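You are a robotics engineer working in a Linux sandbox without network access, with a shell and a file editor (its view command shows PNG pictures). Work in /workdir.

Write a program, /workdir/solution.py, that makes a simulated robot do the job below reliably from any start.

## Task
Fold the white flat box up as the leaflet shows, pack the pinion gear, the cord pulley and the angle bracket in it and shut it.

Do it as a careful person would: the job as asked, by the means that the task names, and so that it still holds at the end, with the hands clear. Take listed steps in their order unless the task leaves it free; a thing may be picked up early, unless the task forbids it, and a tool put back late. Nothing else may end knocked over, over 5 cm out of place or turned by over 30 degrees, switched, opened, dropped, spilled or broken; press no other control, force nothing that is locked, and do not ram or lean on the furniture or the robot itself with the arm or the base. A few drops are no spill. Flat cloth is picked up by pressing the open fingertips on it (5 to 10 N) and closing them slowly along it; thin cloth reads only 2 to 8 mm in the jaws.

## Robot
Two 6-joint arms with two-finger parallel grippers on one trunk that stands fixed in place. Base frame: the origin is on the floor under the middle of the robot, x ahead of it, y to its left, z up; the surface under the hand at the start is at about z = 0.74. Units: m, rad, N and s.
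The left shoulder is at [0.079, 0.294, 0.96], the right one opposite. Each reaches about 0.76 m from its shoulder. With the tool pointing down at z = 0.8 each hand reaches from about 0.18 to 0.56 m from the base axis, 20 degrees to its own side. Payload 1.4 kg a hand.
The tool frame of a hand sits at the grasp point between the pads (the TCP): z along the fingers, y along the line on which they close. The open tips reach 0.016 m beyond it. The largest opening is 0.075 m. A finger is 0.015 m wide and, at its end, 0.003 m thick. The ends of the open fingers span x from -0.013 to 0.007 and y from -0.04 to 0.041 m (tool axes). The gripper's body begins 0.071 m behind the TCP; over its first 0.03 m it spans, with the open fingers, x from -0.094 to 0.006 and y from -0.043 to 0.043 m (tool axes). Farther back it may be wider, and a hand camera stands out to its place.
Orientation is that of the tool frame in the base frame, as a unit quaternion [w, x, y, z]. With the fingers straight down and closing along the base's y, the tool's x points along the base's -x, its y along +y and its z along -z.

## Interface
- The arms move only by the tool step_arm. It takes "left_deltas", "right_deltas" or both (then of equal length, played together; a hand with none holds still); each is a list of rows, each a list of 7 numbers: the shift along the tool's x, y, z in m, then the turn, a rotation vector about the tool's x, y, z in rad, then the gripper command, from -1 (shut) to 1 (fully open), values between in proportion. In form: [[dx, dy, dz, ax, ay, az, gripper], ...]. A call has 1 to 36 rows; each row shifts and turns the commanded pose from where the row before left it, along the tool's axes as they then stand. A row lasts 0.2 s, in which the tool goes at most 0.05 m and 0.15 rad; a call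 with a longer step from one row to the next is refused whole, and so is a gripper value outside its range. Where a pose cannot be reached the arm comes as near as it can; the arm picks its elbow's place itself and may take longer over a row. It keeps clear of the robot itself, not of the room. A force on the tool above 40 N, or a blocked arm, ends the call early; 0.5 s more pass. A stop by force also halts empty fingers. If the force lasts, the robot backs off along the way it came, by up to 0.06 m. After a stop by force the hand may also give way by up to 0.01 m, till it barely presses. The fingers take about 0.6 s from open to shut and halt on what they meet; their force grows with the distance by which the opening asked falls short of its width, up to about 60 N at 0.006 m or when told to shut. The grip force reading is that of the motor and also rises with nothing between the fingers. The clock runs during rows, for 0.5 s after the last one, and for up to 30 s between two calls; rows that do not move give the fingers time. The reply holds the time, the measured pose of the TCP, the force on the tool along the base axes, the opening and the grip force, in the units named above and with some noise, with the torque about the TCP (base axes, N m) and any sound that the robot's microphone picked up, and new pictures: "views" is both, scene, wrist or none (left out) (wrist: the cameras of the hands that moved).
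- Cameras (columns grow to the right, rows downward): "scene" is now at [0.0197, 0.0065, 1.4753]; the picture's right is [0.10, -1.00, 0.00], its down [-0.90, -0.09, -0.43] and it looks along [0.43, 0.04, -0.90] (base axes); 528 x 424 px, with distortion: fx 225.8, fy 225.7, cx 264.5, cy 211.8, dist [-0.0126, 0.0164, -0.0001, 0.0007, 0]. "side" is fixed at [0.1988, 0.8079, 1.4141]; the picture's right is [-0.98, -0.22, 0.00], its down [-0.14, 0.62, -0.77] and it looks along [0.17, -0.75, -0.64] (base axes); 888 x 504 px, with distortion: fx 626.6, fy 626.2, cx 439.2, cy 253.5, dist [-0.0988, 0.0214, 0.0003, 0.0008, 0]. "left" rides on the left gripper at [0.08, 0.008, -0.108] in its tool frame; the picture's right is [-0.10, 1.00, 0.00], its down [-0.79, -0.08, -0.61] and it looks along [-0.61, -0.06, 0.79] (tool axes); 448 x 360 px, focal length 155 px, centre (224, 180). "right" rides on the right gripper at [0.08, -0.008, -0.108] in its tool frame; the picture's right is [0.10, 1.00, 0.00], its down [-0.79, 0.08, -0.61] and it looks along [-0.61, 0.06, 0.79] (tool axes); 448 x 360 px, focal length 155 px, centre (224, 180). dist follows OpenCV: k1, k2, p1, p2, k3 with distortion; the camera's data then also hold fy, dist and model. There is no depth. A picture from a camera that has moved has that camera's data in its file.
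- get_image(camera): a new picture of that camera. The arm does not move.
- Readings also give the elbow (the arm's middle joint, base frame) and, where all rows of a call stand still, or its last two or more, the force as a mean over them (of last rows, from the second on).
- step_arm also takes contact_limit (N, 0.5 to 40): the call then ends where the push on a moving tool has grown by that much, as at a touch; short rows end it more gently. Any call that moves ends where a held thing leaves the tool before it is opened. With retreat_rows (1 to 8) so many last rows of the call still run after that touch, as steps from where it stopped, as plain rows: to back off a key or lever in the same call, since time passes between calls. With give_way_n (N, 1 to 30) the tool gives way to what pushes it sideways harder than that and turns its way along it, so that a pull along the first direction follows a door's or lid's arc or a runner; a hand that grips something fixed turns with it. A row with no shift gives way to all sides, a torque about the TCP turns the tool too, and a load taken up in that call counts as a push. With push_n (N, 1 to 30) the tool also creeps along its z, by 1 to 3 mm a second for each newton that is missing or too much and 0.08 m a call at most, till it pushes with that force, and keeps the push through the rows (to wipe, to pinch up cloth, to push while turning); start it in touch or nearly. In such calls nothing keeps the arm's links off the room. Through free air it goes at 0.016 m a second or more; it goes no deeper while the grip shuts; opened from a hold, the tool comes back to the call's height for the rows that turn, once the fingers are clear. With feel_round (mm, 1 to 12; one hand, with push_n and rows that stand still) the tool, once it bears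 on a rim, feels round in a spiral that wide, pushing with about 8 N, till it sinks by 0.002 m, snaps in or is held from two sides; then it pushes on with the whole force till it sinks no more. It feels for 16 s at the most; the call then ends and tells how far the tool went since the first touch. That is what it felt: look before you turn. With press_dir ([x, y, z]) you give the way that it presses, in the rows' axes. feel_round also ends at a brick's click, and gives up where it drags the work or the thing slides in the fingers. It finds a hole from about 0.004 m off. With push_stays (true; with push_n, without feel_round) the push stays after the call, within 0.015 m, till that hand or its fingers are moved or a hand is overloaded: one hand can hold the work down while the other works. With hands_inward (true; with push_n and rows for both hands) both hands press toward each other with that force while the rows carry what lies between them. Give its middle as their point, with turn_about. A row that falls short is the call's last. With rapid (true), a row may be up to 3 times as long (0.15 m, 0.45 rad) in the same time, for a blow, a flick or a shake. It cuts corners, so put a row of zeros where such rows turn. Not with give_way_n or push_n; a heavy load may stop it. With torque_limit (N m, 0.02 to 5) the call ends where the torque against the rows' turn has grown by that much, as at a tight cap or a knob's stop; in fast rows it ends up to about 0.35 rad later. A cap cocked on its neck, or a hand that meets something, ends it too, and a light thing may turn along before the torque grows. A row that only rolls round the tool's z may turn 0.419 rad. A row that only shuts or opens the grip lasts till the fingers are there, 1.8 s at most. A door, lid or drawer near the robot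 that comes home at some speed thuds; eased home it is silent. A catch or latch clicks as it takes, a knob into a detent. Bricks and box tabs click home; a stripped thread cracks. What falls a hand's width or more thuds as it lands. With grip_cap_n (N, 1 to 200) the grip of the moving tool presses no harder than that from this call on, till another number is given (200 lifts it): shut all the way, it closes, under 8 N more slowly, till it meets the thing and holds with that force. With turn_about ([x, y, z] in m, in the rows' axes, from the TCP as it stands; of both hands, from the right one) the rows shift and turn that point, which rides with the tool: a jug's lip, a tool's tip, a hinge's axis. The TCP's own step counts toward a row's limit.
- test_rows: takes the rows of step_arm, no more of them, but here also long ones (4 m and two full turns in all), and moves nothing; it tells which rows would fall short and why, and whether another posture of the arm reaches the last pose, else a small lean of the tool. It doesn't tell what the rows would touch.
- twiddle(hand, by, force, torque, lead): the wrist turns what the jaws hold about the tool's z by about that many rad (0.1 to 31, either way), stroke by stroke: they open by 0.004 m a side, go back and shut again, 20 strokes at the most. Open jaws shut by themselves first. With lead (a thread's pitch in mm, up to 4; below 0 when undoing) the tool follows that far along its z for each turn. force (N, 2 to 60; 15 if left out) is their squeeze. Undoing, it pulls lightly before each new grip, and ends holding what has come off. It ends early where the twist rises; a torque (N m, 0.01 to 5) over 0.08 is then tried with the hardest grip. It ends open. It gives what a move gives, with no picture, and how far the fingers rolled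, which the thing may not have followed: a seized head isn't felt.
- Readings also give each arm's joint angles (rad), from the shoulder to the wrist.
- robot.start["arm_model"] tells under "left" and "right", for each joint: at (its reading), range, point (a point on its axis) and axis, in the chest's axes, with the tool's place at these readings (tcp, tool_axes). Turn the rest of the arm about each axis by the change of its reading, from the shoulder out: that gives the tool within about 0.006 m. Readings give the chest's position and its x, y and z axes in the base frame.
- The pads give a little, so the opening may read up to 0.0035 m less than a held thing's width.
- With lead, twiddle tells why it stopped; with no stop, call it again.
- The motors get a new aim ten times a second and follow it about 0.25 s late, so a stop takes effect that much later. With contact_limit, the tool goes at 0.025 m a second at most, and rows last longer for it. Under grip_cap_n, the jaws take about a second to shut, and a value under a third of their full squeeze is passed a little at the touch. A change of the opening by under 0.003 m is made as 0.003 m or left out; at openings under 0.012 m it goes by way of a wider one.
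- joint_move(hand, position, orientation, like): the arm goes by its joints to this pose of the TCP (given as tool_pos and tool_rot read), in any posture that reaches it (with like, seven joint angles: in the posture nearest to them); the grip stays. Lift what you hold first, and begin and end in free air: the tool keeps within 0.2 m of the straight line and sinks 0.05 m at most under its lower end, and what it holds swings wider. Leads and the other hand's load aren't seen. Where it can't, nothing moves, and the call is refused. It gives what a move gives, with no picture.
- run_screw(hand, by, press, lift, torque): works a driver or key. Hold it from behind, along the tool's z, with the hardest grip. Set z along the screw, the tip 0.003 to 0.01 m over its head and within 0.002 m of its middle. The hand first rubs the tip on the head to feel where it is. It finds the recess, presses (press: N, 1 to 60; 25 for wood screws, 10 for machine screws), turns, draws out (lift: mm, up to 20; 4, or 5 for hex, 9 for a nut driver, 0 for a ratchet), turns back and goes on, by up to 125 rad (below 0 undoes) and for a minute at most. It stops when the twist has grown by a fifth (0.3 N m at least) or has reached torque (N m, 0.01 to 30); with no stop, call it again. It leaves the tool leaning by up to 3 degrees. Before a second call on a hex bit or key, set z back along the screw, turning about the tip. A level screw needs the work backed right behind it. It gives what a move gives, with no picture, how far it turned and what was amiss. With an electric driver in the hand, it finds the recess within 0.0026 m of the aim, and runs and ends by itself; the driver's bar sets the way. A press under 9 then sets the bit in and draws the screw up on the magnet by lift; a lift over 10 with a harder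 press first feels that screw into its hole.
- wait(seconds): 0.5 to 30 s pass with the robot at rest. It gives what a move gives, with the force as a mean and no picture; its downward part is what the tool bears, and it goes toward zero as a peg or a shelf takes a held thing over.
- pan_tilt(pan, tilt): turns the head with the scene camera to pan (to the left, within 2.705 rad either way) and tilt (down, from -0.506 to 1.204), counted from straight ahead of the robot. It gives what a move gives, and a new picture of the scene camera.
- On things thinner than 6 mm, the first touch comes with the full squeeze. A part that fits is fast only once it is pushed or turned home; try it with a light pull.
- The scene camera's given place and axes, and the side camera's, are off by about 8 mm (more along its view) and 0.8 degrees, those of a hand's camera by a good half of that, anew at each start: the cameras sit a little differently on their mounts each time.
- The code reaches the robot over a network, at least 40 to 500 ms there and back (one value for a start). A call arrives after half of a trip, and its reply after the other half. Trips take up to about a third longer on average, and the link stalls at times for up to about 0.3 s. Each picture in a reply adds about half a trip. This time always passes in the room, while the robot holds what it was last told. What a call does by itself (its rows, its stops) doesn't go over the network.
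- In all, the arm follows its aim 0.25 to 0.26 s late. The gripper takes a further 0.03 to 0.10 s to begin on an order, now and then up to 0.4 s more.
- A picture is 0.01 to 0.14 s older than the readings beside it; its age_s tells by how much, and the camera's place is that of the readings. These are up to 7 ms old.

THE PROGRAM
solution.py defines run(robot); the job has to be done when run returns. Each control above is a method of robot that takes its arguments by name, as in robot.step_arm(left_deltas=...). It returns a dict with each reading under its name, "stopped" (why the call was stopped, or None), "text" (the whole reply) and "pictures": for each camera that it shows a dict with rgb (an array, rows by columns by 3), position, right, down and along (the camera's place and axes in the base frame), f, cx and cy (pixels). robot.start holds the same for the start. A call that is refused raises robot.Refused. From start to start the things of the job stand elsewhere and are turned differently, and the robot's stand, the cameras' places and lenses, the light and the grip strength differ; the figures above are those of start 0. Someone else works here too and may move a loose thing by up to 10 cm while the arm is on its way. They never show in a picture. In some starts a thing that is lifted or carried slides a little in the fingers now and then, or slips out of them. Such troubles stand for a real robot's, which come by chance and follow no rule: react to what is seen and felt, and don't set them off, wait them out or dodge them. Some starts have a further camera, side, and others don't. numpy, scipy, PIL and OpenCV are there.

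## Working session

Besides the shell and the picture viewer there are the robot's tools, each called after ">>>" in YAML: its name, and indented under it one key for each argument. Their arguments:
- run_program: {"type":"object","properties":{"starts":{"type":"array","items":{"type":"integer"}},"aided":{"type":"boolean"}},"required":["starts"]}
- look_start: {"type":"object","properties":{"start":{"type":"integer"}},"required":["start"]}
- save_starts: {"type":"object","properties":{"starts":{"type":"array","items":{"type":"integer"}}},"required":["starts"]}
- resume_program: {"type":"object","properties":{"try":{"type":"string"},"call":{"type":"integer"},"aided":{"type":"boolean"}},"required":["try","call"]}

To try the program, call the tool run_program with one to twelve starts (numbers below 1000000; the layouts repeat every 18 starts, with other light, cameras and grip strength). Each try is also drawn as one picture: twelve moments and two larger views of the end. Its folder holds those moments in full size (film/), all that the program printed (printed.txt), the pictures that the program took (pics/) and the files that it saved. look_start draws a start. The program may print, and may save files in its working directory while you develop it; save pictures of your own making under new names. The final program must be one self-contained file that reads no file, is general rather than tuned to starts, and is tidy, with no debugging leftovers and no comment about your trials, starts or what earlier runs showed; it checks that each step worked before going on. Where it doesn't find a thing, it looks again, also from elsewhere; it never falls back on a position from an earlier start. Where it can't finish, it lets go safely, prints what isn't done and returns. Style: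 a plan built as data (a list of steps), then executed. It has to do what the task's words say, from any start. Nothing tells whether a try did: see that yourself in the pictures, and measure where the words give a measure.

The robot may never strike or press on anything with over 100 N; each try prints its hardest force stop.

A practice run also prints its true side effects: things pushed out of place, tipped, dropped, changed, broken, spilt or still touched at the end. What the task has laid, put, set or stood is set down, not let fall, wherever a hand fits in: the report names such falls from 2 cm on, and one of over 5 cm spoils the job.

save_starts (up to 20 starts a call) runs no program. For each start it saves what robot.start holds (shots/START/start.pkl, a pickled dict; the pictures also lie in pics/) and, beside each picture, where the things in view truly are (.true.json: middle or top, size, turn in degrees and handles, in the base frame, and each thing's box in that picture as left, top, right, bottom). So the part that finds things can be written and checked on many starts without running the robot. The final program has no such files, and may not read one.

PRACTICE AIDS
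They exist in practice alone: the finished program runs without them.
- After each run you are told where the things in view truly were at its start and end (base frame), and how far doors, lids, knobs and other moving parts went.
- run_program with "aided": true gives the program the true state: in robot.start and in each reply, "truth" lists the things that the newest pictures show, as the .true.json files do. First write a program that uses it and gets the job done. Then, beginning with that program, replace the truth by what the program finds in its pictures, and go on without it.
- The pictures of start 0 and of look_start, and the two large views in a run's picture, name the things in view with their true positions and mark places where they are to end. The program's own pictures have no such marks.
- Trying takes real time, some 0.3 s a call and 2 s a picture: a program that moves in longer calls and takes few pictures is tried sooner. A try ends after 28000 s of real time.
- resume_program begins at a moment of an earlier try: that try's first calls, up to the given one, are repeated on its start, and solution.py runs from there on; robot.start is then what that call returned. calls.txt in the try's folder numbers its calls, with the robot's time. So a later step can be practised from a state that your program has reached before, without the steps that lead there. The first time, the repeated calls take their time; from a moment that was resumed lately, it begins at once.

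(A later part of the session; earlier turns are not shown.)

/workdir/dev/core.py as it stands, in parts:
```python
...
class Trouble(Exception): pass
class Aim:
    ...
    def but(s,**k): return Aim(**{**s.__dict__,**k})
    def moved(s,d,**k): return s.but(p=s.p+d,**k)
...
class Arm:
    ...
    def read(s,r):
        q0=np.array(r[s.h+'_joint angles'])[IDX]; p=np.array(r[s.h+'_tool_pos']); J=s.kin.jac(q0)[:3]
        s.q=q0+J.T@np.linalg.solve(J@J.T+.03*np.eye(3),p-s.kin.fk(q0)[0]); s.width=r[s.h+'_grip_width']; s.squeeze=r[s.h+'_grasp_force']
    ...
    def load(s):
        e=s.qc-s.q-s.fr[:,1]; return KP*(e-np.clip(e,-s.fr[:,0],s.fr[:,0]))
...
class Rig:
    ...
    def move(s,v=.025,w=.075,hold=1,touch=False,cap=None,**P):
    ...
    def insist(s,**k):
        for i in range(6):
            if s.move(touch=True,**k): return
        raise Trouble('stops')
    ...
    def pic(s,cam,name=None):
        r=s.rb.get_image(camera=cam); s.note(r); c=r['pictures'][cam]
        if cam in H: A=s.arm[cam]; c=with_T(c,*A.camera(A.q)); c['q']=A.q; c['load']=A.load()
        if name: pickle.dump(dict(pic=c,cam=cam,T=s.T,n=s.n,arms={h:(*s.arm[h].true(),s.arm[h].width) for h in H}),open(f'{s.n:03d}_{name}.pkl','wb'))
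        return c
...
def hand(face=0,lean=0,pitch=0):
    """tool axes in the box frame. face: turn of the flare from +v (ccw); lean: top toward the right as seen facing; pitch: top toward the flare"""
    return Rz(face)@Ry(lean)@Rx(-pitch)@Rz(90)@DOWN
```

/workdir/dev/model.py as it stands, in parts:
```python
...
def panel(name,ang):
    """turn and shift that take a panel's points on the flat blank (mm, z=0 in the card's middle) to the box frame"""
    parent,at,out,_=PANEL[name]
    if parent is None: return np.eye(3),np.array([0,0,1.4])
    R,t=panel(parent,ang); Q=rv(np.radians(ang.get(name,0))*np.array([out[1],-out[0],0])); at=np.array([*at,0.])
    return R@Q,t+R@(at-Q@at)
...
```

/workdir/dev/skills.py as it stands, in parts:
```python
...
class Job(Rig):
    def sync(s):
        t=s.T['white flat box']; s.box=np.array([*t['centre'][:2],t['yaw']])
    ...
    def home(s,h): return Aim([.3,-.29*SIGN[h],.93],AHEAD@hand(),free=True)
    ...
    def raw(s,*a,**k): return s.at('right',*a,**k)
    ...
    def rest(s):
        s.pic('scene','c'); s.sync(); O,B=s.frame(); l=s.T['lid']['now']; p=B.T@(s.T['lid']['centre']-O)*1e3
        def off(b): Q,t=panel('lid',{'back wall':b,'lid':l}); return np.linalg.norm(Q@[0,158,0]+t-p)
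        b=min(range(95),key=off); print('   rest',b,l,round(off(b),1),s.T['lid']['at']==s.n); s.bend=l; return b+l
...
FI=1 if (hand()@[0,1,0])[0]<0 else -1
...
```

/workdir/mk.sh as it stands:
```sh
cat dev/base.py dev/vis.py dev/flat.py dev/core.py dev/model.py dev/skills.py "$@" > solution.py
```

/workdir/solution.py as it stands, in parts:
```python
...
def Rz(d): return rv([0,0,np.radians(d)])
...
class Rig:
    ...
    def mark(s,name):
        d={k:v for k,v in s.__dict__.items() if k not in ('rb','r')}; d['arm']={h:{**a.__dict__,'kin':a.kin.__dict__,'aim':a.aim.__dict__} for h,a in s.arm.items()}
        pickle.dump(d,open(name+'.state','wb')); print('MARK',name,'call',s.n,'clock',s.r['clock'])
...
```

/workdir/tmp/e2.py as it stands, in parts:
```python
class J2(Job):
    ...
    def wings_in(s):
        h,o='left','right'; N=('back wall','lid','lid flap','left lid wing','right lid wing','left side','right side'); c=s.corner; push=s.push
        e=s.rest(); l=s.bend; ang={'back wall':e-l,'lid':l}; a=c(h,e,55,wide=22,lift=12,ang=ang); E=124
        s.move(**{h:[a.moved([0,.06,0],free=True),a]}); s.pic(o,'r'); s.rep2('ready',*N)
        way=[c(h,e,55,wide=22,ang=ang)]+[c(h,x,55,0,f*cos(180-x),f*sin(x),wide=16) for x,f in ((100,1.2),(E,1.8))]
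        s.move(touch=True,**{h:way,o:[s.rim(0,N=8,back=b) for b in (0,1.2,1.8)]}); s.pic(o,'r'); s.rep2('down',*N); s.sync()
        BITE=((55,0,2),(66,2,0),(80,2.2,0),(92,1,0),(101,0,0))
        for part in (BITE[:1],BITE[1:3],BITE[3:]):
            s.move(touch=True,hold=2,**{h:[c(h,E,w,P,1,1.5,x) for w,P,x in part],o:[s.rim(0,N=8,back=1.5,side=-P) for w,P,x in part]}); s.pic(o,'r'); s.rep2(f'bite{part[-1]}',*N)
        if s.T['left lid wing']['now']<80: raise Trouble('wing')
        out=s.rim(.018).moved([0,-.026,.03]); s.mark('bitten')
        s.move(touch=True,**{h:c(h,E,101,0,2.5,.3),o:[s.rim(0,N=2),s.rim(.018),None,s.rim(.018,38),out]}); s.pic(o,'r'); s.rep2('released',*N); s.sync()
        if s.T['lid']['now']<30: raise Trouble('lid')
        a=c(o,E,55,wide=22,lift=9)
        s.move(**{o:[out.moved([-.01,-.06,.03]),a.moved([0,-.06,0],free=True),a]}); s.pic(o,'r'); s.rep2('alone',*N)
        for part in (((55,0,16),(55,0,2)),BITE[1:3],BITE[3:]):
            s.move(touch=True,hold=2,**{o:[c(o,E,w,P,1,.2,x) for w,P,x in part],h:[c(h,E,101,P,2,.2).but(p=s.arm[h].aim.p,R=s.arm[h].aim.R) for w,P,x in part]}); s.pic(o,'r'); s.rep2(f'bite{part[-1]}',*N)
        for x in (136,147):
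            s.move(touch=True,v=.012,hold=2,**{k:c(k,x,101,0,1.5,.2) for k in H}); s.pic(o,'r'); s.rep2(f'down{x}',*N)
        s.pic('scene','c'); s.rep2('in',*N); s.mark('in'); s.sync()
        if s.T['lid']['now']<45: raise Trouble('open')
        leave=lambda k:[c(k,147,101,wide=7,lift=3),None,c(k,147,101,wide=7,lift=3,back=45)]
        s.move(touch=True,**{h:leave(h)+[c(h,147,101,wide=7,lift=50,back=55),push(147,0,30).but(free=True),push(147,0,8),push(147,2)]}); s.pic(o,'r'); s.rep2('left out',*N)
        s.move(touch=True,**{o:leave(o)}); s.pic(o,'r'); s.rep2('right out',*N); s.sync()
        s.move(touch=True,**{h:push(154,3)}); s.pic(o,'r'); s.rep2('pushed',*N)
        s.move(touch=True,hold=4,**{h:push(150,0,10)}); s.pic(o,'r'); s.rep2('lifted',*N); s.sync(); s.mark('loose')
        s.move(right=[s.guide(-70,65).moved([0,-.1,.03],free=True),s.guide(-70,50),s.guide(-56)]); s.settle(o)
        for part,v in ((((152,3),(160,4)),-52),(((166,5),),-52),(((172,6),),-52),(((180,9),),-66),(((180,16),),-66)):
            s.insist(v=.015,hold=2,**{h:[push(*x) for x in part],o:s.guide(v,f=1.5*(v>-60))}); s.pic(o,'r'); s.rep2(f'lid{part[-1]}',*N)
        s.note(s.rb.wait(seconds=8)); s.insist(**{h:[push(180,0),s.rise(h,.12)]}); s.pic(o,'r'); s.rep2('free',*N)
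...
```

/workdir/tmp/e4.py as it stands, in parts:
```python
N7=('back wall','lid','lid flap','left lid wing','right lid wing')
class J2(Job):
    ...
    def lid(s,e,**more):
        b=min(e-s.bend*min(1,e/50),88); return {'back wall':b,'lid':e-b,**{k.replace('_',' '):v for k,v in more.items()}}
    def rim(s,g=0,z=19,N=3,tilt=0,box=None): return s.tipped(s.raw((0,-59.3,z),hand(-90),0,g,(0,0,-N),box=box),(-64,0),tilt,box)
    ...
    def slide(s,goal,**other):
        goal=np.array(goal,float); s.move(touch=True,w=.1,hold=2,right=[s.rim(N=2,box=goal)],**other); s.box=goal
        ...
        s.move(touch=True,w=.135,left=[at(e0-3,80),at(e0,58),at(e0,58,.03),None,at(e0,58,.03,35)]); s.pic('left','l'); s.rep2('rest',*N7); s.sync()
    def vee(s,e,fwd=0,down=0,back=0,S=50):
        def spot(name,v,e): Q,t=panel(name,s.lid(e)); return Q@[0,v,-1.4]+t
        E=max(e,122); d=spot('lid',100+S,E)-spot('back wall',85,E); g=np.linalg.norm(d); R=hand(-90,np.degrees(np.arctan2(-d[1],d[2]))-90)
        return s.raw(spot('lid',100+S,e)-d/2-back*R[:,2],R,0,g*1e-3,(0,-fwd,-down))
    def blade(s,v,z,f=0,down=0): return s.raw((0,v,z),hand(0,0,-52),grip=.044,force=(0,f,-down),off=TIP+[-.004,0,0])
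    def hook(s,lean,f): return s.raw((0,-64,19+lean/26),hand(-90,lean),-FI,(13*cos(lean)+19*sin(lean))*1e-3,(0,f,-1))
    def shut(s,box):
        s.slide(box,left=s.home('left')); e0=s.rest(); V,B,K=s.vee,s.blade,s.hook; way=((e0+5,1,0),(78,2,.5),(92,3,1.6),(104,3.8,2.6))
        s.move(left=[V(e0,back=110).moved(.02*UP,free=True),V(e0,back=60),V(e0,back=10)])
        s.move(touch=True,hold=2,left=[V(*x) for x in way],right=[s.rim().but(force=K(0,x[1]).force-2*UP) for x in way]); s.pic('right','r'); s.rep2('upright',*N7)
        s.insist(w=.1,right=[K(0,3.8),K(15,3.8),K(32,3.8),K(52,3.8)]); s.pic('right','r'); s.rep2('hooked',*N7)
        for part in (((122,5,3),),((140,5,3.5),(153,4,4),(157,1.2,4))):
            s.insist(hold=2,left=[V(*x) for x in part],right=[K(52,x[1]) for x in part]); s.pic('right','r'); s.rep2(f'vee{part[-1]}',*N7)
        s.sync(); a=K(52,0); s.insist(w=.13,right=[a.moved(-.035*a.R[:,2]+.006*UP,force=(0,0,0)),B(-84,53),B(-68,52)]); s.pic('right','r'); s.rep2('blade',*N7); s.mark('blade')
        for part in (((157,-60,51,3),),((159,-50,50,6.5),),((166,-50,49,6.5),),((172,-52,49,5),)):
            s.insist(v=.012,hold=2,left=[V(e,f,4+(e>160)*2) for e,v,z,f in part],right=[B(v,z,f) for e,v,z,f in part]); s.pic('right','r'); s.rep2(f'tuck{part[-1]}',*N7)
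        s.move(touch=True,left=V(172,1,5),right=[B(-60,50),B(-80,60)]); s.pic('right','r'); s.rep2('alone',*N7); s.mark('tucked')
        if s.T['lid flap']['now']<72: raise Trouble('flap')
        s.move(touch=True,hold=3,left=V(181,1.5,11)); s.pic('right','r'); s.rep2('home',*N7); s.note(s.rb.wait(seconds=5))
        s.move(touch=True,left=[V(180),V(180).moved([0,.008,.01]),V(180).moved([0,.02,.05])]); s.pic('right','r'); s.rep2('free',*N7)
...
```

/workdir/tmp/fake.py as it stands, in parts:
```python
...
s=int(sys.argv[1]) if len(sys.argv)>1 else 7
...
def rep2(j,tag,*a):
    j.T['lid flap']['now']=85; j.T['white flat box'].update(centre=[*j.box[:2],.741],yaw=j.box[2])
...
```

>>> resume_program:
  try: "052_start5"
  call: 232
  aided: true

```text
start 5: the program crashed; ended at 544 s after 23 calls; force stops 0; side effects: flatbox lid is still touched; picture: runs/053_start5/film.png
truly, at the start (base frame, m): white flat box middle [0.326, -0.022, 0.741], turned -68.0 degrees; pinion gear middle [0.318, 0.199, 0.751], turned 121.0 degrees; white flat box inside top [0.327, -0.022, 0.743], turned -68.0 degrees; cord pulley middle [0.202, -0.224, 0.75], turned 76.0 degrees; angle bracket middle [0.3, -0.235, 0.751], turned 76.0 degrees; white flat box left side middle [0.286, 0.075, 0.741], turned to 0.0 degrees (shut 90.0, open 0.0); white flat box left back ear middle [0.361, 0.105, 0.741], turned to 0.0 degrees (shut 90.0, open 0.0); white flat box right front ear middle [0.289, -0.15, 0.741], turned to 0.0 degrees (shut 90.0, open 0.0); white flat box back wall middle [0.401, 0.008, 0.741], turned to -0.0 degrees (shut 90.0, open 0.0); white flat box left front ear middle [0.21, 0.044, 0.741], turned to 0.0 degrees (shut 90.0, open 0.0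); white flat box left lid wing middle [0.438, 0.126, 0.741], turned to 0.0 degrees (shut 90.0, open 0.0); white flat box right side middle [0.365, -0.12, 0.741], turned to 0.0 degrees (shut 90.0, open 0.0); white flat box lid middle [0.472, 0.037, 0.741], turned to -0.0 degrees (shut 90.0, open 0.0); white flat box front wall middle [0.25, -0.053, 0.741], turned to -0.0 degrees (shut 90.0, open 0.0); white flat box wall top middle [0.23, -0.061, 0.741], turned to -0.0 degrees (shut 90.0, open 0.0); white flat box right back ear middle [0.44, -0.089, 0.741], turned to 0.0 degrees (shut 90.0, open 0.0)
truly, at the end (base frame, m): white flat box middle [0.377, -0.178, 0.741], turned -11.0 degrees; white flat box inside top [0.377, -0.177, 0.743], turned -11.0 degrees; cord pulley middle [0.202, -0.224, 0.75], turned 76.0 degrees; angle bracket middle [0.298, -0.25, 0.751], turned 79.0 degrees; white flat box back wall middle [0.391, -0.105, 0.756], turned to 49.4 degrees (shut 90.0, open 0.0); white flat box lid middle [0.4, -0.06, 0.816], turned to 4.2 degrees (shut 90.0, open 0.0); white flat box left back ear middle [0.324, -0.108, 0.76], turned to 89.2 degrees (shut 90.0, open 0.0); white flat box right back ear middle [0.452, -0.131, 0.76], turned to 86.2 degrees (shut 90.0, open 0.0); white flat box left lid wing middle [0.318, -0.053, 0.826], turned to 91.2 degrees (shut 90.0, open 0.0); white flat box left side middle [0.292, -0.162, 0.76], turned to 90.4 degrees (shut 90.0, open 0.0); white flat box wall top middle [0.366, -0.237, 0.779], turned to 86.6 degrees (shut 90.0, open 0.0); white flat box inner wall middle [0.366, -0.233, 0.761], turned to 92.3 degrees (shut 90.0, open 0.0); white flat box lid flap middle [0.405, -0.03, 0.876], turned to 54.2 degrees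 (shut 90.0, open 0.0); white flat box front wall middle [0.365, -0.24, 0.76], turned to 89.2 degrees (shut 90.0, open 0.0); white flat box right side middle [0.462, -0.195, 0.76], turned to 90.1 degrees (shut 90.0, open 0.0); white flat box right lid wing middle [0.478, -0.084, 0.826], turned to 92.4 degrees (shut 90.0, open 0.0)
truly, parts that move: white flat box left side turns from 90 (shut) to 0 (open) degrees: 0 at the start, 0 to 90.5 on the way, 90.4 at the end; white flat box left back ear turns from 90 (shut) to 0 (open) degrees: 0 at the start, 0 to 115.2 on the way, 89.2 at the end; white flat box right front ear turns from 90 (shut) to 0 (open) degrees: 0 at the start, 0 to 0 on the way, 0 at the end; white flat box back wall turns from 90 (shut) to 0 (open) degrees: -0 at the start, -1.2 to 92 on the way, 49.4 at the end; white flat box left front ear turns from 90 (shut) to 0 (open) degrees: 0 at the start, 0 to 89.7 on the way, 89.5 at the end; white flat box left lid wing turns from 90 (shut) to 0 (open) degrees: 0 at the start, 0 to 153 on the way, 91.2 at the end; white flat box right side turns from 90 (shut) to 0 (open) degrees: 0 at the start, 0 to 90.9 on the way, 90.1 at the end; white flat box lid turns from 90 (shut) to 0 (open) degrees: -0 at the start, -1.3 to 15.8 on the way, 4.2 at the end
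   rest 44 3.0 0.9 True
237 upright l[-2 67 52] F[ 0 -5 -2] w64.1 g0 r[  1 -53  18] F[ 0  3 -2] w8.6 g54 bw=91 l=16 lf=54? llw=91 rlw=92 box[378 -19 744] -1 t2
239 hooked l[-4 67 51] F[ 1 -5 -2] w64.1 g0 r[  0 -62  17] F[0 1 2] w21.2 g0 bw=89 l=6 lf=54? llw=91 rlw=92 box[374 -19 763] -1 t17
241 vee(122, 5, 3) l[-2 54 54] F[ 1 -8 -4] w64.1 g1 r[  1 -67  14] F[-1  5  1] w21.2 g1 bw=91 l=6 lf=54? llw=91 rlw=92 box[376 -26 765] -1 t22
243 vee(157, 1.2, 4) l[ 5 52 56] F[  0  -9 -12] w58.3 g0 r[  3 -82   5] F[-1  6 -1] w22.0 g5 bw=92 l=9 lf=54? llw=91 rlw=92 box[382 -44 760] -3 t17
245 blade l[-8 66 41] F[ 0 -3 -3] w58.3 g0 r[  3 -71  51] F[ 0  2 -3] w44.3 g0 bw=49 l=4 lf=54 llw=91 rlw=92? box[ 376 -149  741] -11 t0
MARK blade call 245 clock 535.6
247 tuck(157, -60, 51, 3) l[-4 40 32] F[ 0 -1 -1] w58.3 g0 r[  0 -54  55] F[ 0  2 -2] w44.3 g0 bw=51 l=4 lf=54 llw=91 rlw=92 box[ 377 -162  742] -11 t0
249 tuck(159, -50, 50, 6.5) l[-4 28 37] F[ 0 -1  0] w58.3 g0 r[  2 -30  65] F[ 0  3 -2] w44.3 g0 bw=52 l=4 lf=54 llw=91 rlw=92 box[ 377 -171  742] -11 t1
251 tuck(166, -50, 49, 6.5) l[-4 26 31] F[ 0 -1 -2] w58.3 g0 r[  2 -30  64] F[ 0  2 -2] w44.3 g0 bw=52 l=5 lf=54 llw=91 rlw=92 box[ 377 -177  741] -11 t0
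253 tuck(172, -52, 49, 5) l[-4 29 26] F[ 0 -1 -2] w55.4 g0 r[  2 -33  62] F[ 0 -1  0] w44.3 g0 bw=52 l=5 lf=54 llw=91 rlw=92 box[ 377 -178  742] -11 t0
255 alone l[-6 42 21] F[ 0  0 -2] w55.4 g0 r[  0 -82  59] F[0 0 0] w44.3 g0 bw=49 l=4 lf=54 llw=91 rlw=92? box[ 377 -178  741] -11 t0
MARK tucked call 255 clock 543.8
Traceback (most recent call last):
  File "solution.py", line 618, in run
    s.shut((.37,-.02,0)); s.away(*H); s.note(s.rb.wait(seconds=10)); s.pic('scene','c'); s.rep2('end',*N7)
    ~~~~~~^^^^^^^^^^^^^^
  File "solution.py", line 613, in shut
    if s.T['lid flap']['now']<72: raise Trouble('flap')
                                  ^^^^^^^^^^^^^^^^^^^^^
<run_path>.Trouble: flap
```

View /workdir/runs/053_start5/film.png

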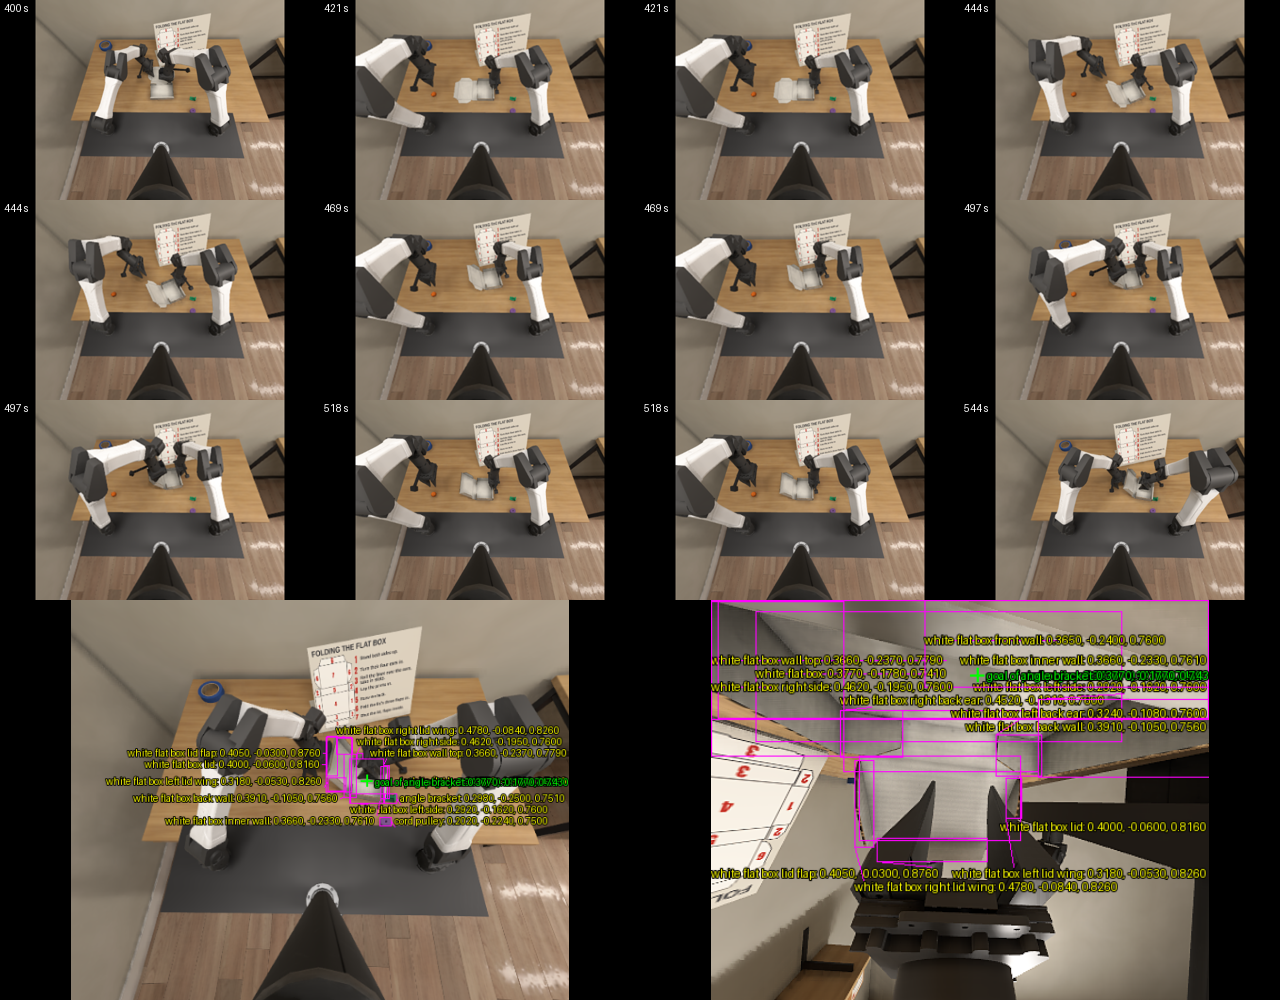

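```bash
cd /workdir; python3 dev/sheet.py 053_start5 r 3 500 224 0 246; ls runs/053_start5/film | head -20; python3 -c "
import pickle;print([(s,list(pickle.load(open(f'shots/{s}/start.pkl','rb'))['pictures'])[-1]) for s in range(18)])"
```

```text
00_400s.png
01_421s.png
02_421s.png
03_444s.png
04_444s.png
05_469s.png
06_469s.png
07_497s.png
08_497s.png
09_518s.png
10_518s.png
11_544s.png
[(0, 'side'), (1, 'side'), (2, 'side'), (3, 'side'), (4, 'side'), (5, 'side'), (6, 'side'), (7, 'side'), (8, 'side'), (9, 'side'), (10, 'side'), (11, 'side'), (12, 'side'), (13, 'side'), (14, 'side'), (15, 'side'), (16, 'side'), (17, 'side')]
```

View /workdir/tmp/a.png

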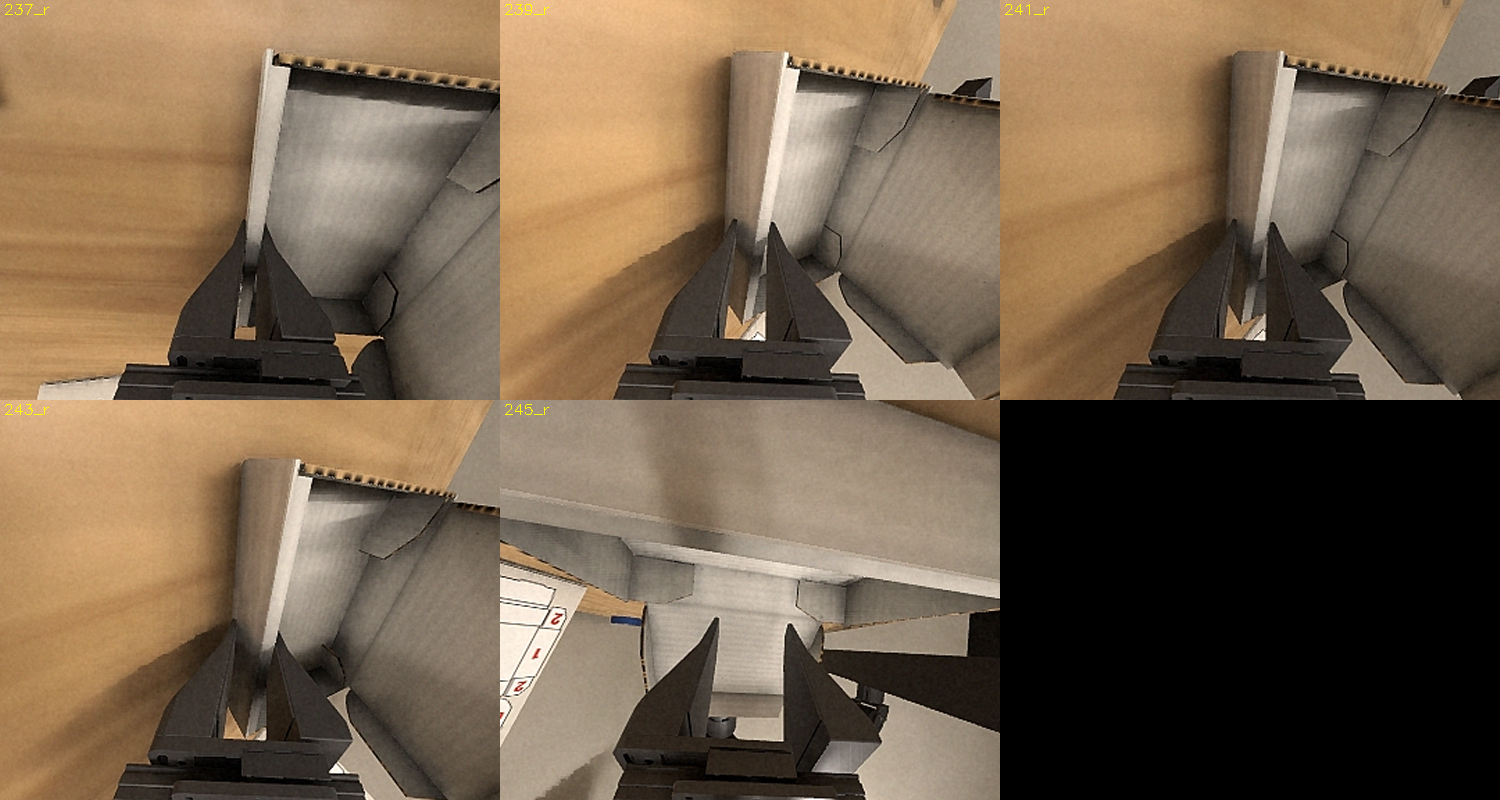

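```bash
cd /workdir
python3 - <<'E'
t=open('tmp/e4.py').read()
a=t.index('    def vee(s'); b=t.index('    def blade(s')
t=t[:a]+'''    def vee(s,e,fwd=0,down=0,back=0):
        def spot(name,v,e): Q,t=panel(name,s.lid(e)); return Q@[0,v,-1.4]+t
        S=np.interp(e,[122,157],[30,48]); E=max(e,104); d=spot('lid',100+S,E)-spot('back wall',np.interp(e,[122,157],[88,85]),E); g=np.linalg.norm(d)
        R=hand(-90,max(np.degrees(np.arctan2(-d[1],d[2])),np.interp(e,[60,104],[25,0]))-90)
        return s.raw(spot('lid',100+S,e)-back*R[:,2],R,-FI,g*1e-3,(0,-fwd,-down))
'''+t[b:]
a=t.index('    def hook(s'); b=t.index("        s.sync(); a=K(52,0)")
t=t[:a]+'''    def hook(s,lean,f): return s.raw((0,-64,np.interp(lean,[15,58],[20,28])),hand(-90,lean),-FI,np.interp(lean,[0,30],[.014,.02]),(0,f,0))
    def shut(s,box):
        s.slide(box,left=s.home('left')); e0=s.rest(); V,B,K=s.vee,s.blade,s.hook; way=((e0+5,1,0),(78,2.8,.5),(90,4,1.4),(98,6.5,3),(106,8,4.5))
        s.move(left=[V(e0,back=130).moved(.02*UP,free=True),V(e0,back=60),V(e0,back=10)])
        s.move(touch=True,hold=2,left=[V(*x) for x in way],right=[s.rim().but(force=K(0,.8*x[1]).force-2*UP) for x in way]); s.pic('right','r'); s.rep2('upright',*N7)
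        s.insist(w=.1,right=[K(0,7),K(15,7.5),K(35,7.5),K(58,7.5)]); s.pic('right','r'); s.rep2('hooked',*N7)
        for part in (((122,8,5.5),),((140,6,5.5),(153,4,5.2),(157,2,5.2))):
            if s.T['white flat box']['tilt']>9: raise Trouble('tipped')
            s.insist(hold=2,left=[V(*x) for x in part],right=[K(58,x[1]-.5) for x in part]); s.pic('right','r'); s.rep2(f'vee{part[-1]}',*N7)
'''+t[b:].replace('K(52,0)','K(58,0)').replace('4+(e>160)*2','5.2+(e>160)*2').replace('V(172,1,5)','V(172,1,6)')
open('tmp/e4.py','w').write(t)
E
sh mk.sh tmp/e4.py; python3 tmp/fake.py 5
```

```text
fake ok 41 s
```

>>> resume_program:
  try: "052_start5"
  call: 232
  aided: true

```text
start 5: the program ran to its end; ended at 571 s after 31 calls; force stops 0; side effects: none; picture: runs/054_start5/film.png
truly, at the start (base frame, m): white flat box middle [0.326, -0.022, 0.741], turned -68.0 degrees; pinion gear middle [0.318, 0.199, 0.751], turned 121.0 degrees; white flat box inside top [0.327, -0.022, 0.743], turned -68.0 degrees; cord pulley middle [0.202, -0.224, 0.75], turned 76.0 degrees; angle bracket middle [0.3, -0.235, 0.751], turned 76.0 degrees; white flat box left side middle [0.286, 0.075, 0.741], turned to 0.0 degrees (shut 90.0, open 0.0); white flat box left back ear middle [0.361, 0.105, 0.741], turned to 0.0 degrees (shut 90.0, open 0.0); white flat box right front ear middle [0.289, -0.15, 0.741], turned to 0.0 degrees (shut 90.0, open 0.0); white flat box back wall middle [0.401, 0.008, 0.741], turned to -0.0 degrees (shut 90.0, open 0.0); white flat box left front ear middle [0.21, 0.044, 0.741], turned to 0.0 degrees (shut 90.0, open 0.0); white flat box left lid wing middle [0.438, 0.126, 0.741], turned to 0.0 degrees (shut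 90.0, open 0.0); white flat box right side middle [0.365, -0.12, 0.741], turned to 0.0 degrees (shut 90.0, open 0.0); white flat box lid middle [0.472, 0.037, 0.741], turned to -0.0 degrees (shut 90.0, open 0.0); white flat box front wall middle [0.25, -0.053, 0.741], turned to -0.0 degrees (shut 90.0, open 0.0); white flat box wall top middle [0.23, -0.061, 0.741], turned to -0.0 degrees (shut 90.0, open 0.0); white flat box right back ear middle [0.44, -0.089, 0.741], turned to 0.0 degrees (shut 90.0, open 0.0)
truly, at the end (base frame, m): white flat box middle [0.377, -0.064, 0.741], turned 0.0 degrees; pinion gear middle [0.332, 0.37, 0.751], turned 121.0 degrees; white flat box inside top [0.377, -0.062, 0.743], turned 0.0 degrees; cord pulley middle [0.202, -0.224, 0.75], turned 76.0 degrees; angle bracket middle [0.3, -0.235, 0.751], turned 76.0 degrees; white flat box wall top middle [0.376, -0.123, 0.779], turned to 86.1 degrees (shut 90.0, open 0.0); white flat box front wall middle [0.376, -0.126, 0.76], turned to 89.2 degrees (shut 90.0, open 0.0); white flat box inner wall middle [0.376, -0.119, 0.761], turned to 92.7 degrees (shut 90.0, open 0.0); white flat box lid flap middle [0.377, -0.014, 0.888], turned to 62.0 degrees (shut 90.0, open 0.0); white flat box left side middle [0.29, -0.063, 0.76], turned to 90.5 degrees (shut 90.0, open 0.0); white flat box left lid wing middle [0.296, -0.003, 0.827], turned to 91.3 degrees (shut 90.0, open 0.0); white flat box lid middle [0.377, 0.01, 0.827], turned to 48.9 degrees (shut 90.0, open 0.0); white flat box right side middle [0.463, -0.064, 0.76], turned to 90.1 degrees (shut 90.0, open 0.0); white flat box left back ear middle [0.312, -0.004, 0.76], turned to 89.1 degrees (shut 90.0, open 0.0); white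 flat box right lid wing middle [0.459, -0.004, 0.827], turned to 92.4 degrees (shut 90.0, open 0.0); white flat box back wall middle [0.377, 0.01, 0.756], turned to 52.4 degrees (shut 90.0, open 0.0)
truly, parts that move: white flat box left side turns from 90 (shut) to 0 (open) degrees: 0 at the start, 0 to 90.5 on the way, 90.5 at the end; white flat box left back ear turns from 90 (shut) to 0 (open) degrees: 0 at the start, 0 to 96.9 on the way, 89.1 at the end; white flat box right front ear turns from 90 (shut) to 0 (open) degrees: 0 at the start, 0 to 0 on the way, 0 at the end; white flat box back wall turns from 90 (shut) to 0 (open) degrees: -0 at the start, -0 to 91 on the way, 52.4 at the end; white flat box left front ear turns from 90 (shut) to 0 (open) degrees: 0 at the start, 0 to 90 on the way, 90 at the end; white flat box left lid wing turns from 90 (shut) to 0 (open) degrees: 0 at the start, 0 to 91.3 on the way, 91.3 at the end; white flat box right side turns from 90 (shut) to 0 (open) degrees: 0 at the start, 0 to 90.2 on the way, 90.1 at the end; white flat box lid turns from 90 (shut) to 0 (open) degrees: -0 at the start, -0 to 83.7 on the way, 48.9 at the end
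   rest 43 3.0 0.5 True
237 upright l[ 2 58 63] F[-1 -9 -5] w43.2 g1 r[  1 -54  19] F[ 0  6 -1] w8.6 g54 bw=91 l=17 lf=54? llw=91 rlw=92 box[377 -19 741] -2 t0
239 hooked l[ 1 55 62] F[-1 -7 -5] w43.2 g1 r[  1 -62  29] F[0 6 1] w19.1 g2 bw=91 l=18 lf=54? llw=91 rlw=92 box[377 -23 741] -1 t0
241 vee(122, 8, 5.5) l[ 0 47 57] F[ 0 -7 -5] w43.2 g1 r[  1 -62  29] F[0 6 1] w19.1 g1 bw=91 l=39 lf=54 llw=91 rlw=92 box[377 -23 741] -1 t0
243 vee(157, 2, 5.2) l[ 0 26 51] F[ 0 -3 -5] w56.2 g0 r[  0 -66  26] F[ 0  2 -1] w18.7 g0 bw=91 l=68 lf=56 llw=91 rlw=92 box[377 -25 741] -1 t0
245 blade l[-3 26 51] F[ 0 -3 -5] w56.2 g0 r[  0 -71  50] F[ 0  3 -3] w43.9 g0 bw=91 l=69 lf=51 llw=91 rlw=92 box[377 -26 741] -1 t0
MARK blade call 245 clock 537.4
247 tuck(157, -60, 51, 3) l[-2 25 53] F[ 0 -4 -5] w56.2 g0 r[  0 -62  49] F[ 0  5 -1] w43.6 g0 bw=91 l=66 lf=75 llw=91 rlw=92 box[378 -27 741] -1 t0
249 tuck(159, -50, 50, 6.5) l[-2 17 57] F[ 0 -6 -6] w56.2 g0 r[  2 -44  51] F[0 5 0] w43.9 g0 bw=91 l=60 lf=125 llw=91 rlw=92 box[379 -36 741] 0 t0
251 tuck(166, -50, 49, 6.5) l[-2 15 57] F[  0  -8 -10] w55.8 g0 r[  2 -45  51] F[0 6 0] w43.9 g0 bw=91 l=60 lf=130 llw=91 rlw=92 box[379 -38 741] 0 t0
253 tuck(172, -52, 49, 5) l[-1 12 57] F[  0  -6 -11] w52.9 g0 r[  2 -49  50] F[0 3 1] w43.9 g0 bw=91 l=61 lf=129 llw=91 rlw=92 box[379 -41 741] 0 t0
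255 alone l[ 0 14 51] F[ 0 -2 -8] w53.3 g1 r[  0 -82  60] F[ 0 -1  2] w43.9 g0 bw=89 l=70 lf=72 llw=91 rlw=92 box[379 -41 741] 0 t0
MARK tucked call 255 clock 546.2
257 home l[ 1 12 41] F[  0  -1 -13] w50.4 g1 r[  0 -82  60] F[ 0 -1  2] w43.9 g0 bw=91 l=83 lf=45 llw=91 rlw=92 box[379 -41 741] 0 t0
260 free l[ 1 36 89] F[0 1 2] w50.0 g0 r[  1 -82  61] F[0 0 1] w43.9 g0 bw=55 l=50 lf=62 llw=91 rlw=92 box[377 -64 741] 0 t0
263 end bw=52 l=49 lf=62 llw=91 rlw=92 box[377 -64 741] 0 t0
```

```bash
cd /workdir
python3 - <<'E'
t=open('tmp/e4.py').read()
a=t.index('    def blade(s'); b=t.index('    def hook(s')
t=t[:a]+'''    def blade(s,v,z,f=0,down=0): return s.raw((15,v,z),hand(0,0,-48)@Rz(-22*FI),grip=.06,force=(0,f,-down),off=TIP+[-.004,-FI*.031,0])
'''+t[b:]
a=t.index("        s.sync(); a=K(58,0)"); b=t.index("        if s.T['lid flap']['now']<72")
t=t[:a]+'''        s.sync(); a=K(58,0); s.insist(w=.13,right=[a.moved(-.035*a.R[:,2]+.006*UP,force=(0,0,0)),B(-88,60),B(-76,59)]); s.pic('right','r'); s.rep2('blade',*N7)
        for part in (((159,5.4,-66,58,1),(159,5.6,-57,54,3.5)),((160,6,-49,48.5,7),),((166,9,-49,48,7),),((172,11,-49,48,6),)):
            s.insist(v=.012,hold=2,left=[V(e,max(2,f-1),d) for e,d,v,z,f in part],right=[B(v,z,f) for e,d,v,z,f in part]); s.pic('right','r'); s.rep2(f'tuck{part[-1]}',*N7)
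        s.move(touch=True,left=V(174,1.5,9),right=[B(-60,49),B(-80,60)]); s.pic('right','r'); s.rep2('alone',*N7); s.mark('tucked')
'''+t[b:].replace("['now']<72","['now']<80")
t=t.replace("(157,2,5.2)","(159,2,5.2)")
open('tmp/e4.py','w').write(t)
E
sh mk.sh tmp/e4.py; python3 tmp/fake.py 5; python3 - <<'E'
exec(open('/workdir/solution.py').read())
R=hand(0,0,-48)@Rz(-22*FI); print(R@[0,-FI*31,0],R@[0,FI*31,0], R@[-1,0,-1])
E
```

```text
fake ok 42 s
[28.7427  7.7705  8.63  ] [-28.7427  -7.7705  -8.63  ] [-0.3746 -0.1227  1.3582]
```

>>> resume_program:
  try: "052_start5"
  call: 232
  aided: true

```text
start 5: the program crashed; ended at 547 s after 23 calls; force stops 0; side effects: flatbox lid is still touched; picture: runs/055_start5/film.png
truly, at the start (base frame, m): white flat box middle [0.326, -0.022, 0.741], turned -68.0 degrees; pinion gear middle [0.318, 0.199, 0.751], turned 121.0 degrees; white flat box inside top [0.327, -0.022, 0.743], turned -68.0 degrees; cord pulley middle [0.202, -0.224, 0.75], turned 76.0 degrees; angle bracket middle [0.3, -0.235, 0.751], turned 76.0 degrees; white flat box left side middle [0.286, 0.075, 0.741], turned to 0.0 degrees (shut 90.0, open 0.0); white flat box left back ear middle [0.361, 0.105, 0.741], turned to 0.0 degrees (shut 90.0, open 0.0); white flat box right front ear middle [0.289, -0.15, 0.741], turned to 0.0 degrees (shut 90.0, open 0.0); white flat box back wall middle [0.401, 0.008, 0.741], turned to -0.0 degrees (shut 90.0, open 0.0); white flat box left front ear middle [0.21, 0.044, 0.741], turned to 0.0 degrees (shut 90.0, open 0.0); white flat box left lid wing middle [0.438, 0.126, 0.741], turned to 0.0 degrees (shut 90.0, open 0.0); white flat box right side middle [0.365, -0.12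, 0.741], turned to 0.0 degrees (shut 90.0, open 0.0); white flat box lid middle [0.472, 0.037, 0.741], turned to -0.0 degrees (shut 90.0, open 0.0); white flat box front wall middle [0.25, -0.053, 0.741], turned to -0.0 degrees (shut 90.0, open 0.0); white flat box wall top middle [0.23, -0.061, 0.741], turned to -0.0 degrees (shut 90.0, open 0.0); white flat box right back ear middle [0.44, -0.089, 0.741], turned to 0.0 degrees (shut 90.0, open 0.0)
truly, at the end (base frame, m): white flat box middle [0.377, -0.031, 0.741], turned -1.0 degrees; pinion gear middle [0.332, 0.37, 0.751], turned 121.0 degrees; white flat box inside top [0.377, -0.029, 0.743], turned -1.0 degrees; cord pulley middle [0.202, -0.224, 0.75], turned 76.0 degrees; angle bracket middle [0.3, -0.235, 0.751], turned 76.0 degrees; white flat box back wall middle [0.378, 0.032, 0.76], turned to 90.7 degrees (shut 90.0, open 0.0); white flat box lid flap middle [0.376, -0.094, 0.781], turned to 45.4 degrees (shut 90.0, open 0.0); white flat box wall top middle [0.376, -0.09, 0.779], turned to 86.1 degrees (shut 90.0, open 0.0); white flat box lid middle [0.377, -0.026, 0.784], turned to 83.3 degrees (shut 90.0, open 0.0); white flat box front wall middle [0.376, -0.093, 0.76], turned to 89.2 degrees (shut 90.0, open 0.0); white flat box inner wall middle [0.376, -0.086, 0.761], turned to 92.8 degrees (shut 90.0, open 0.0); white flat box left back ear middle [0.313, 0.03, 0.76], turned to 90.8 degrees (shut 90.0, open 0.0); white flat box right back ear middle [0.443, 0.027, 0.76], turned to 90.2 degrees (shut 90.0, open 0.0); white flat box left lid wing middle [0.295, -0.028, 0.771], turned to 91.3 degrees (shut 90.0, open 0.0); white flat box right lid wing middle [0.458, -0.031, 0.771], turned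 to 92.4 degrees (shut 90.0, open 0.0); white flat box left side middle [0.291, -0.029, 0.76], turned to 90.5 degrees (shut 90.0, open 0.0)
truly, parts that move: white flat box left side turns from 90 (shut) to 0 (open) degrees: 0 at the start, 0 to 90.5 on the way, 90.5 at the end; white flat box left back ear turns from 90 (shut) to 0 (open) degrees: 0 at the start, 0 to 100.1 on the way, 90.8 at the end; white flat box right front ear turns from 90 (shut) to 0 (open) degrees: 0 at the start, 0 to 0 on the way, 0 at the end; white flat box back wall turns from 90 (shut) to 0 (open) degrees: -0 at the start, -0 to 91.2 on the way, 90.7 at the end; white flat box left front ear turns from 90 (shut) to 0 (open) degrees: 0 at the start, 0 to 90 on the way, 90 at the end; white flat box left lid wing turns from 90 (shut) to 0 (open) degrees: 0 at the start, 0 to 91.3 on the way, 91.3 at the end; white flat box right side turns from 90 (shut) to 0 (open) degrees: 0 at the start, 0 to 90.2 on the way, 90.1 at the end; white flat box lid turns from 90 (shut) to 0 (open) degrees: -0 at the start, -0 to 83.3 on the way, 83.3 at the end
   rest 44 3.0 0.9 True
237 upright l[ 2 58 62] F[  0 -10  -4] w43.2 g0 r[  1 -54  19] F[ 0  6 -1] w8.6 g54 bw=91 l=18 lf=54? llw=91 rlw=92 box[378 -19 742] -1 t0
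239 hooked l[ 0 54 61] F[ 0 -7 -4] w43.2 g0 r[  2 -63  28] F[0 6 1] w20.2 g1 bw=91 l=20 lf=54? llw=91 rlw=92 box[377 -24 741] -1 t0
241 vee(122, 8, 5.5) l[-1 47 56] F[-1 -6 -5] w43.2 g0 r[  2 -63  28] F[0 6 1] w20.2 g1 bw=91 l=39 lf=54 llw=91 rlw=92 box[377 -24 741] -1 t0
243 vee(159, 2, 5.2) l[-1 25 51] F[ 0 -3 -6] w55.4 g0 r[  0 -67  25] F[ 0  2 -1] w19.8 g0 bw=91 l=68 lf=56 llw=91 rlw=92 box[377 -26 741] -1 t0
245 blade l[-5 25 50] F[ 0 -2 -4] w55.4 g0 r[ 13 -78  56] F[ 2  4 -5] w60.8 g0 bw=91 l=70 lf=48 llw=91 rlw=92 box[376 -28 741] -1 t0
247 tuck(159, 5.6, -57, 54, 3.5) l[-5 25 52] F[ 0 -4 -6] w55.4 g0 r[ 13 -60  49] F[ 2  7 -5] w60.8 g0 bw=91 l=68 lf=84 llw=91 rlw=92 box[376 -28 741] -1 t0
249 tuck(160, 6, -49, 48.5, 7) l[-5 24 52] F[ 0 -8 -7] w55.1 g0 r[ 13 -50  47] F[ 2 11 -5] w60.8 g0 bw=91 l=67 lf=106 llw=91 rlw=92 box[377 -29 741] -1 t0
251 tuck(166, 9, -49, 48, 7) l[-5 24 52] F[  0  -9 -13] w55.1 g0 r[ 13 -50  46] F[ 2 11 -5] w60.8 g0 bw=91 l=67 lf=106 llw=91 rlw=92 box[377 -29 741] -1 t0
253 tuck(172, 11, -49, 48, 6) l[-5 26 51] F[  0  -9 -16] w55.1 g0 r[ 13 -50  46] F[ 2 10 -5] w60.8 g0 bw=91 l=67 lf=106 llw=91 rlw=92 box[377 -29 741] -1 t0
255 alone l[-4 21 41] F[  0  -2 -10] w52.6 g1 r[ 14 -83  59] F[-1 -1  3] w60.8 g0 bw=91 l=83 lf=45 llw=91 rlw=92 box[377 -31 741] -1 t0
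MARK tucked call 255 clock 547.4
Traceback (most recent call last):
  File "solution.py", line 620, in run
    s.shut((.37,-.02,0)); s.away(*H); s.note(s.rb.wait(seconds=10)); s.pic('scene','c'); s.rep2('end',*N7)
    ~~~~~~^^^^^^^^^^^^^^
  File "solution.py", line 615, in shut
    if s.T['lid flap']['now']<80: raise Trouble('flap')
                                  ^^^^^^^^^^^^^^^^^^^^^
<run_path>.Trouble: flap
```

```bash
cd /workdir; python3 dev/sheet.py 055_start5 r 3 560 110 243 256
```

```text
(no output)
```

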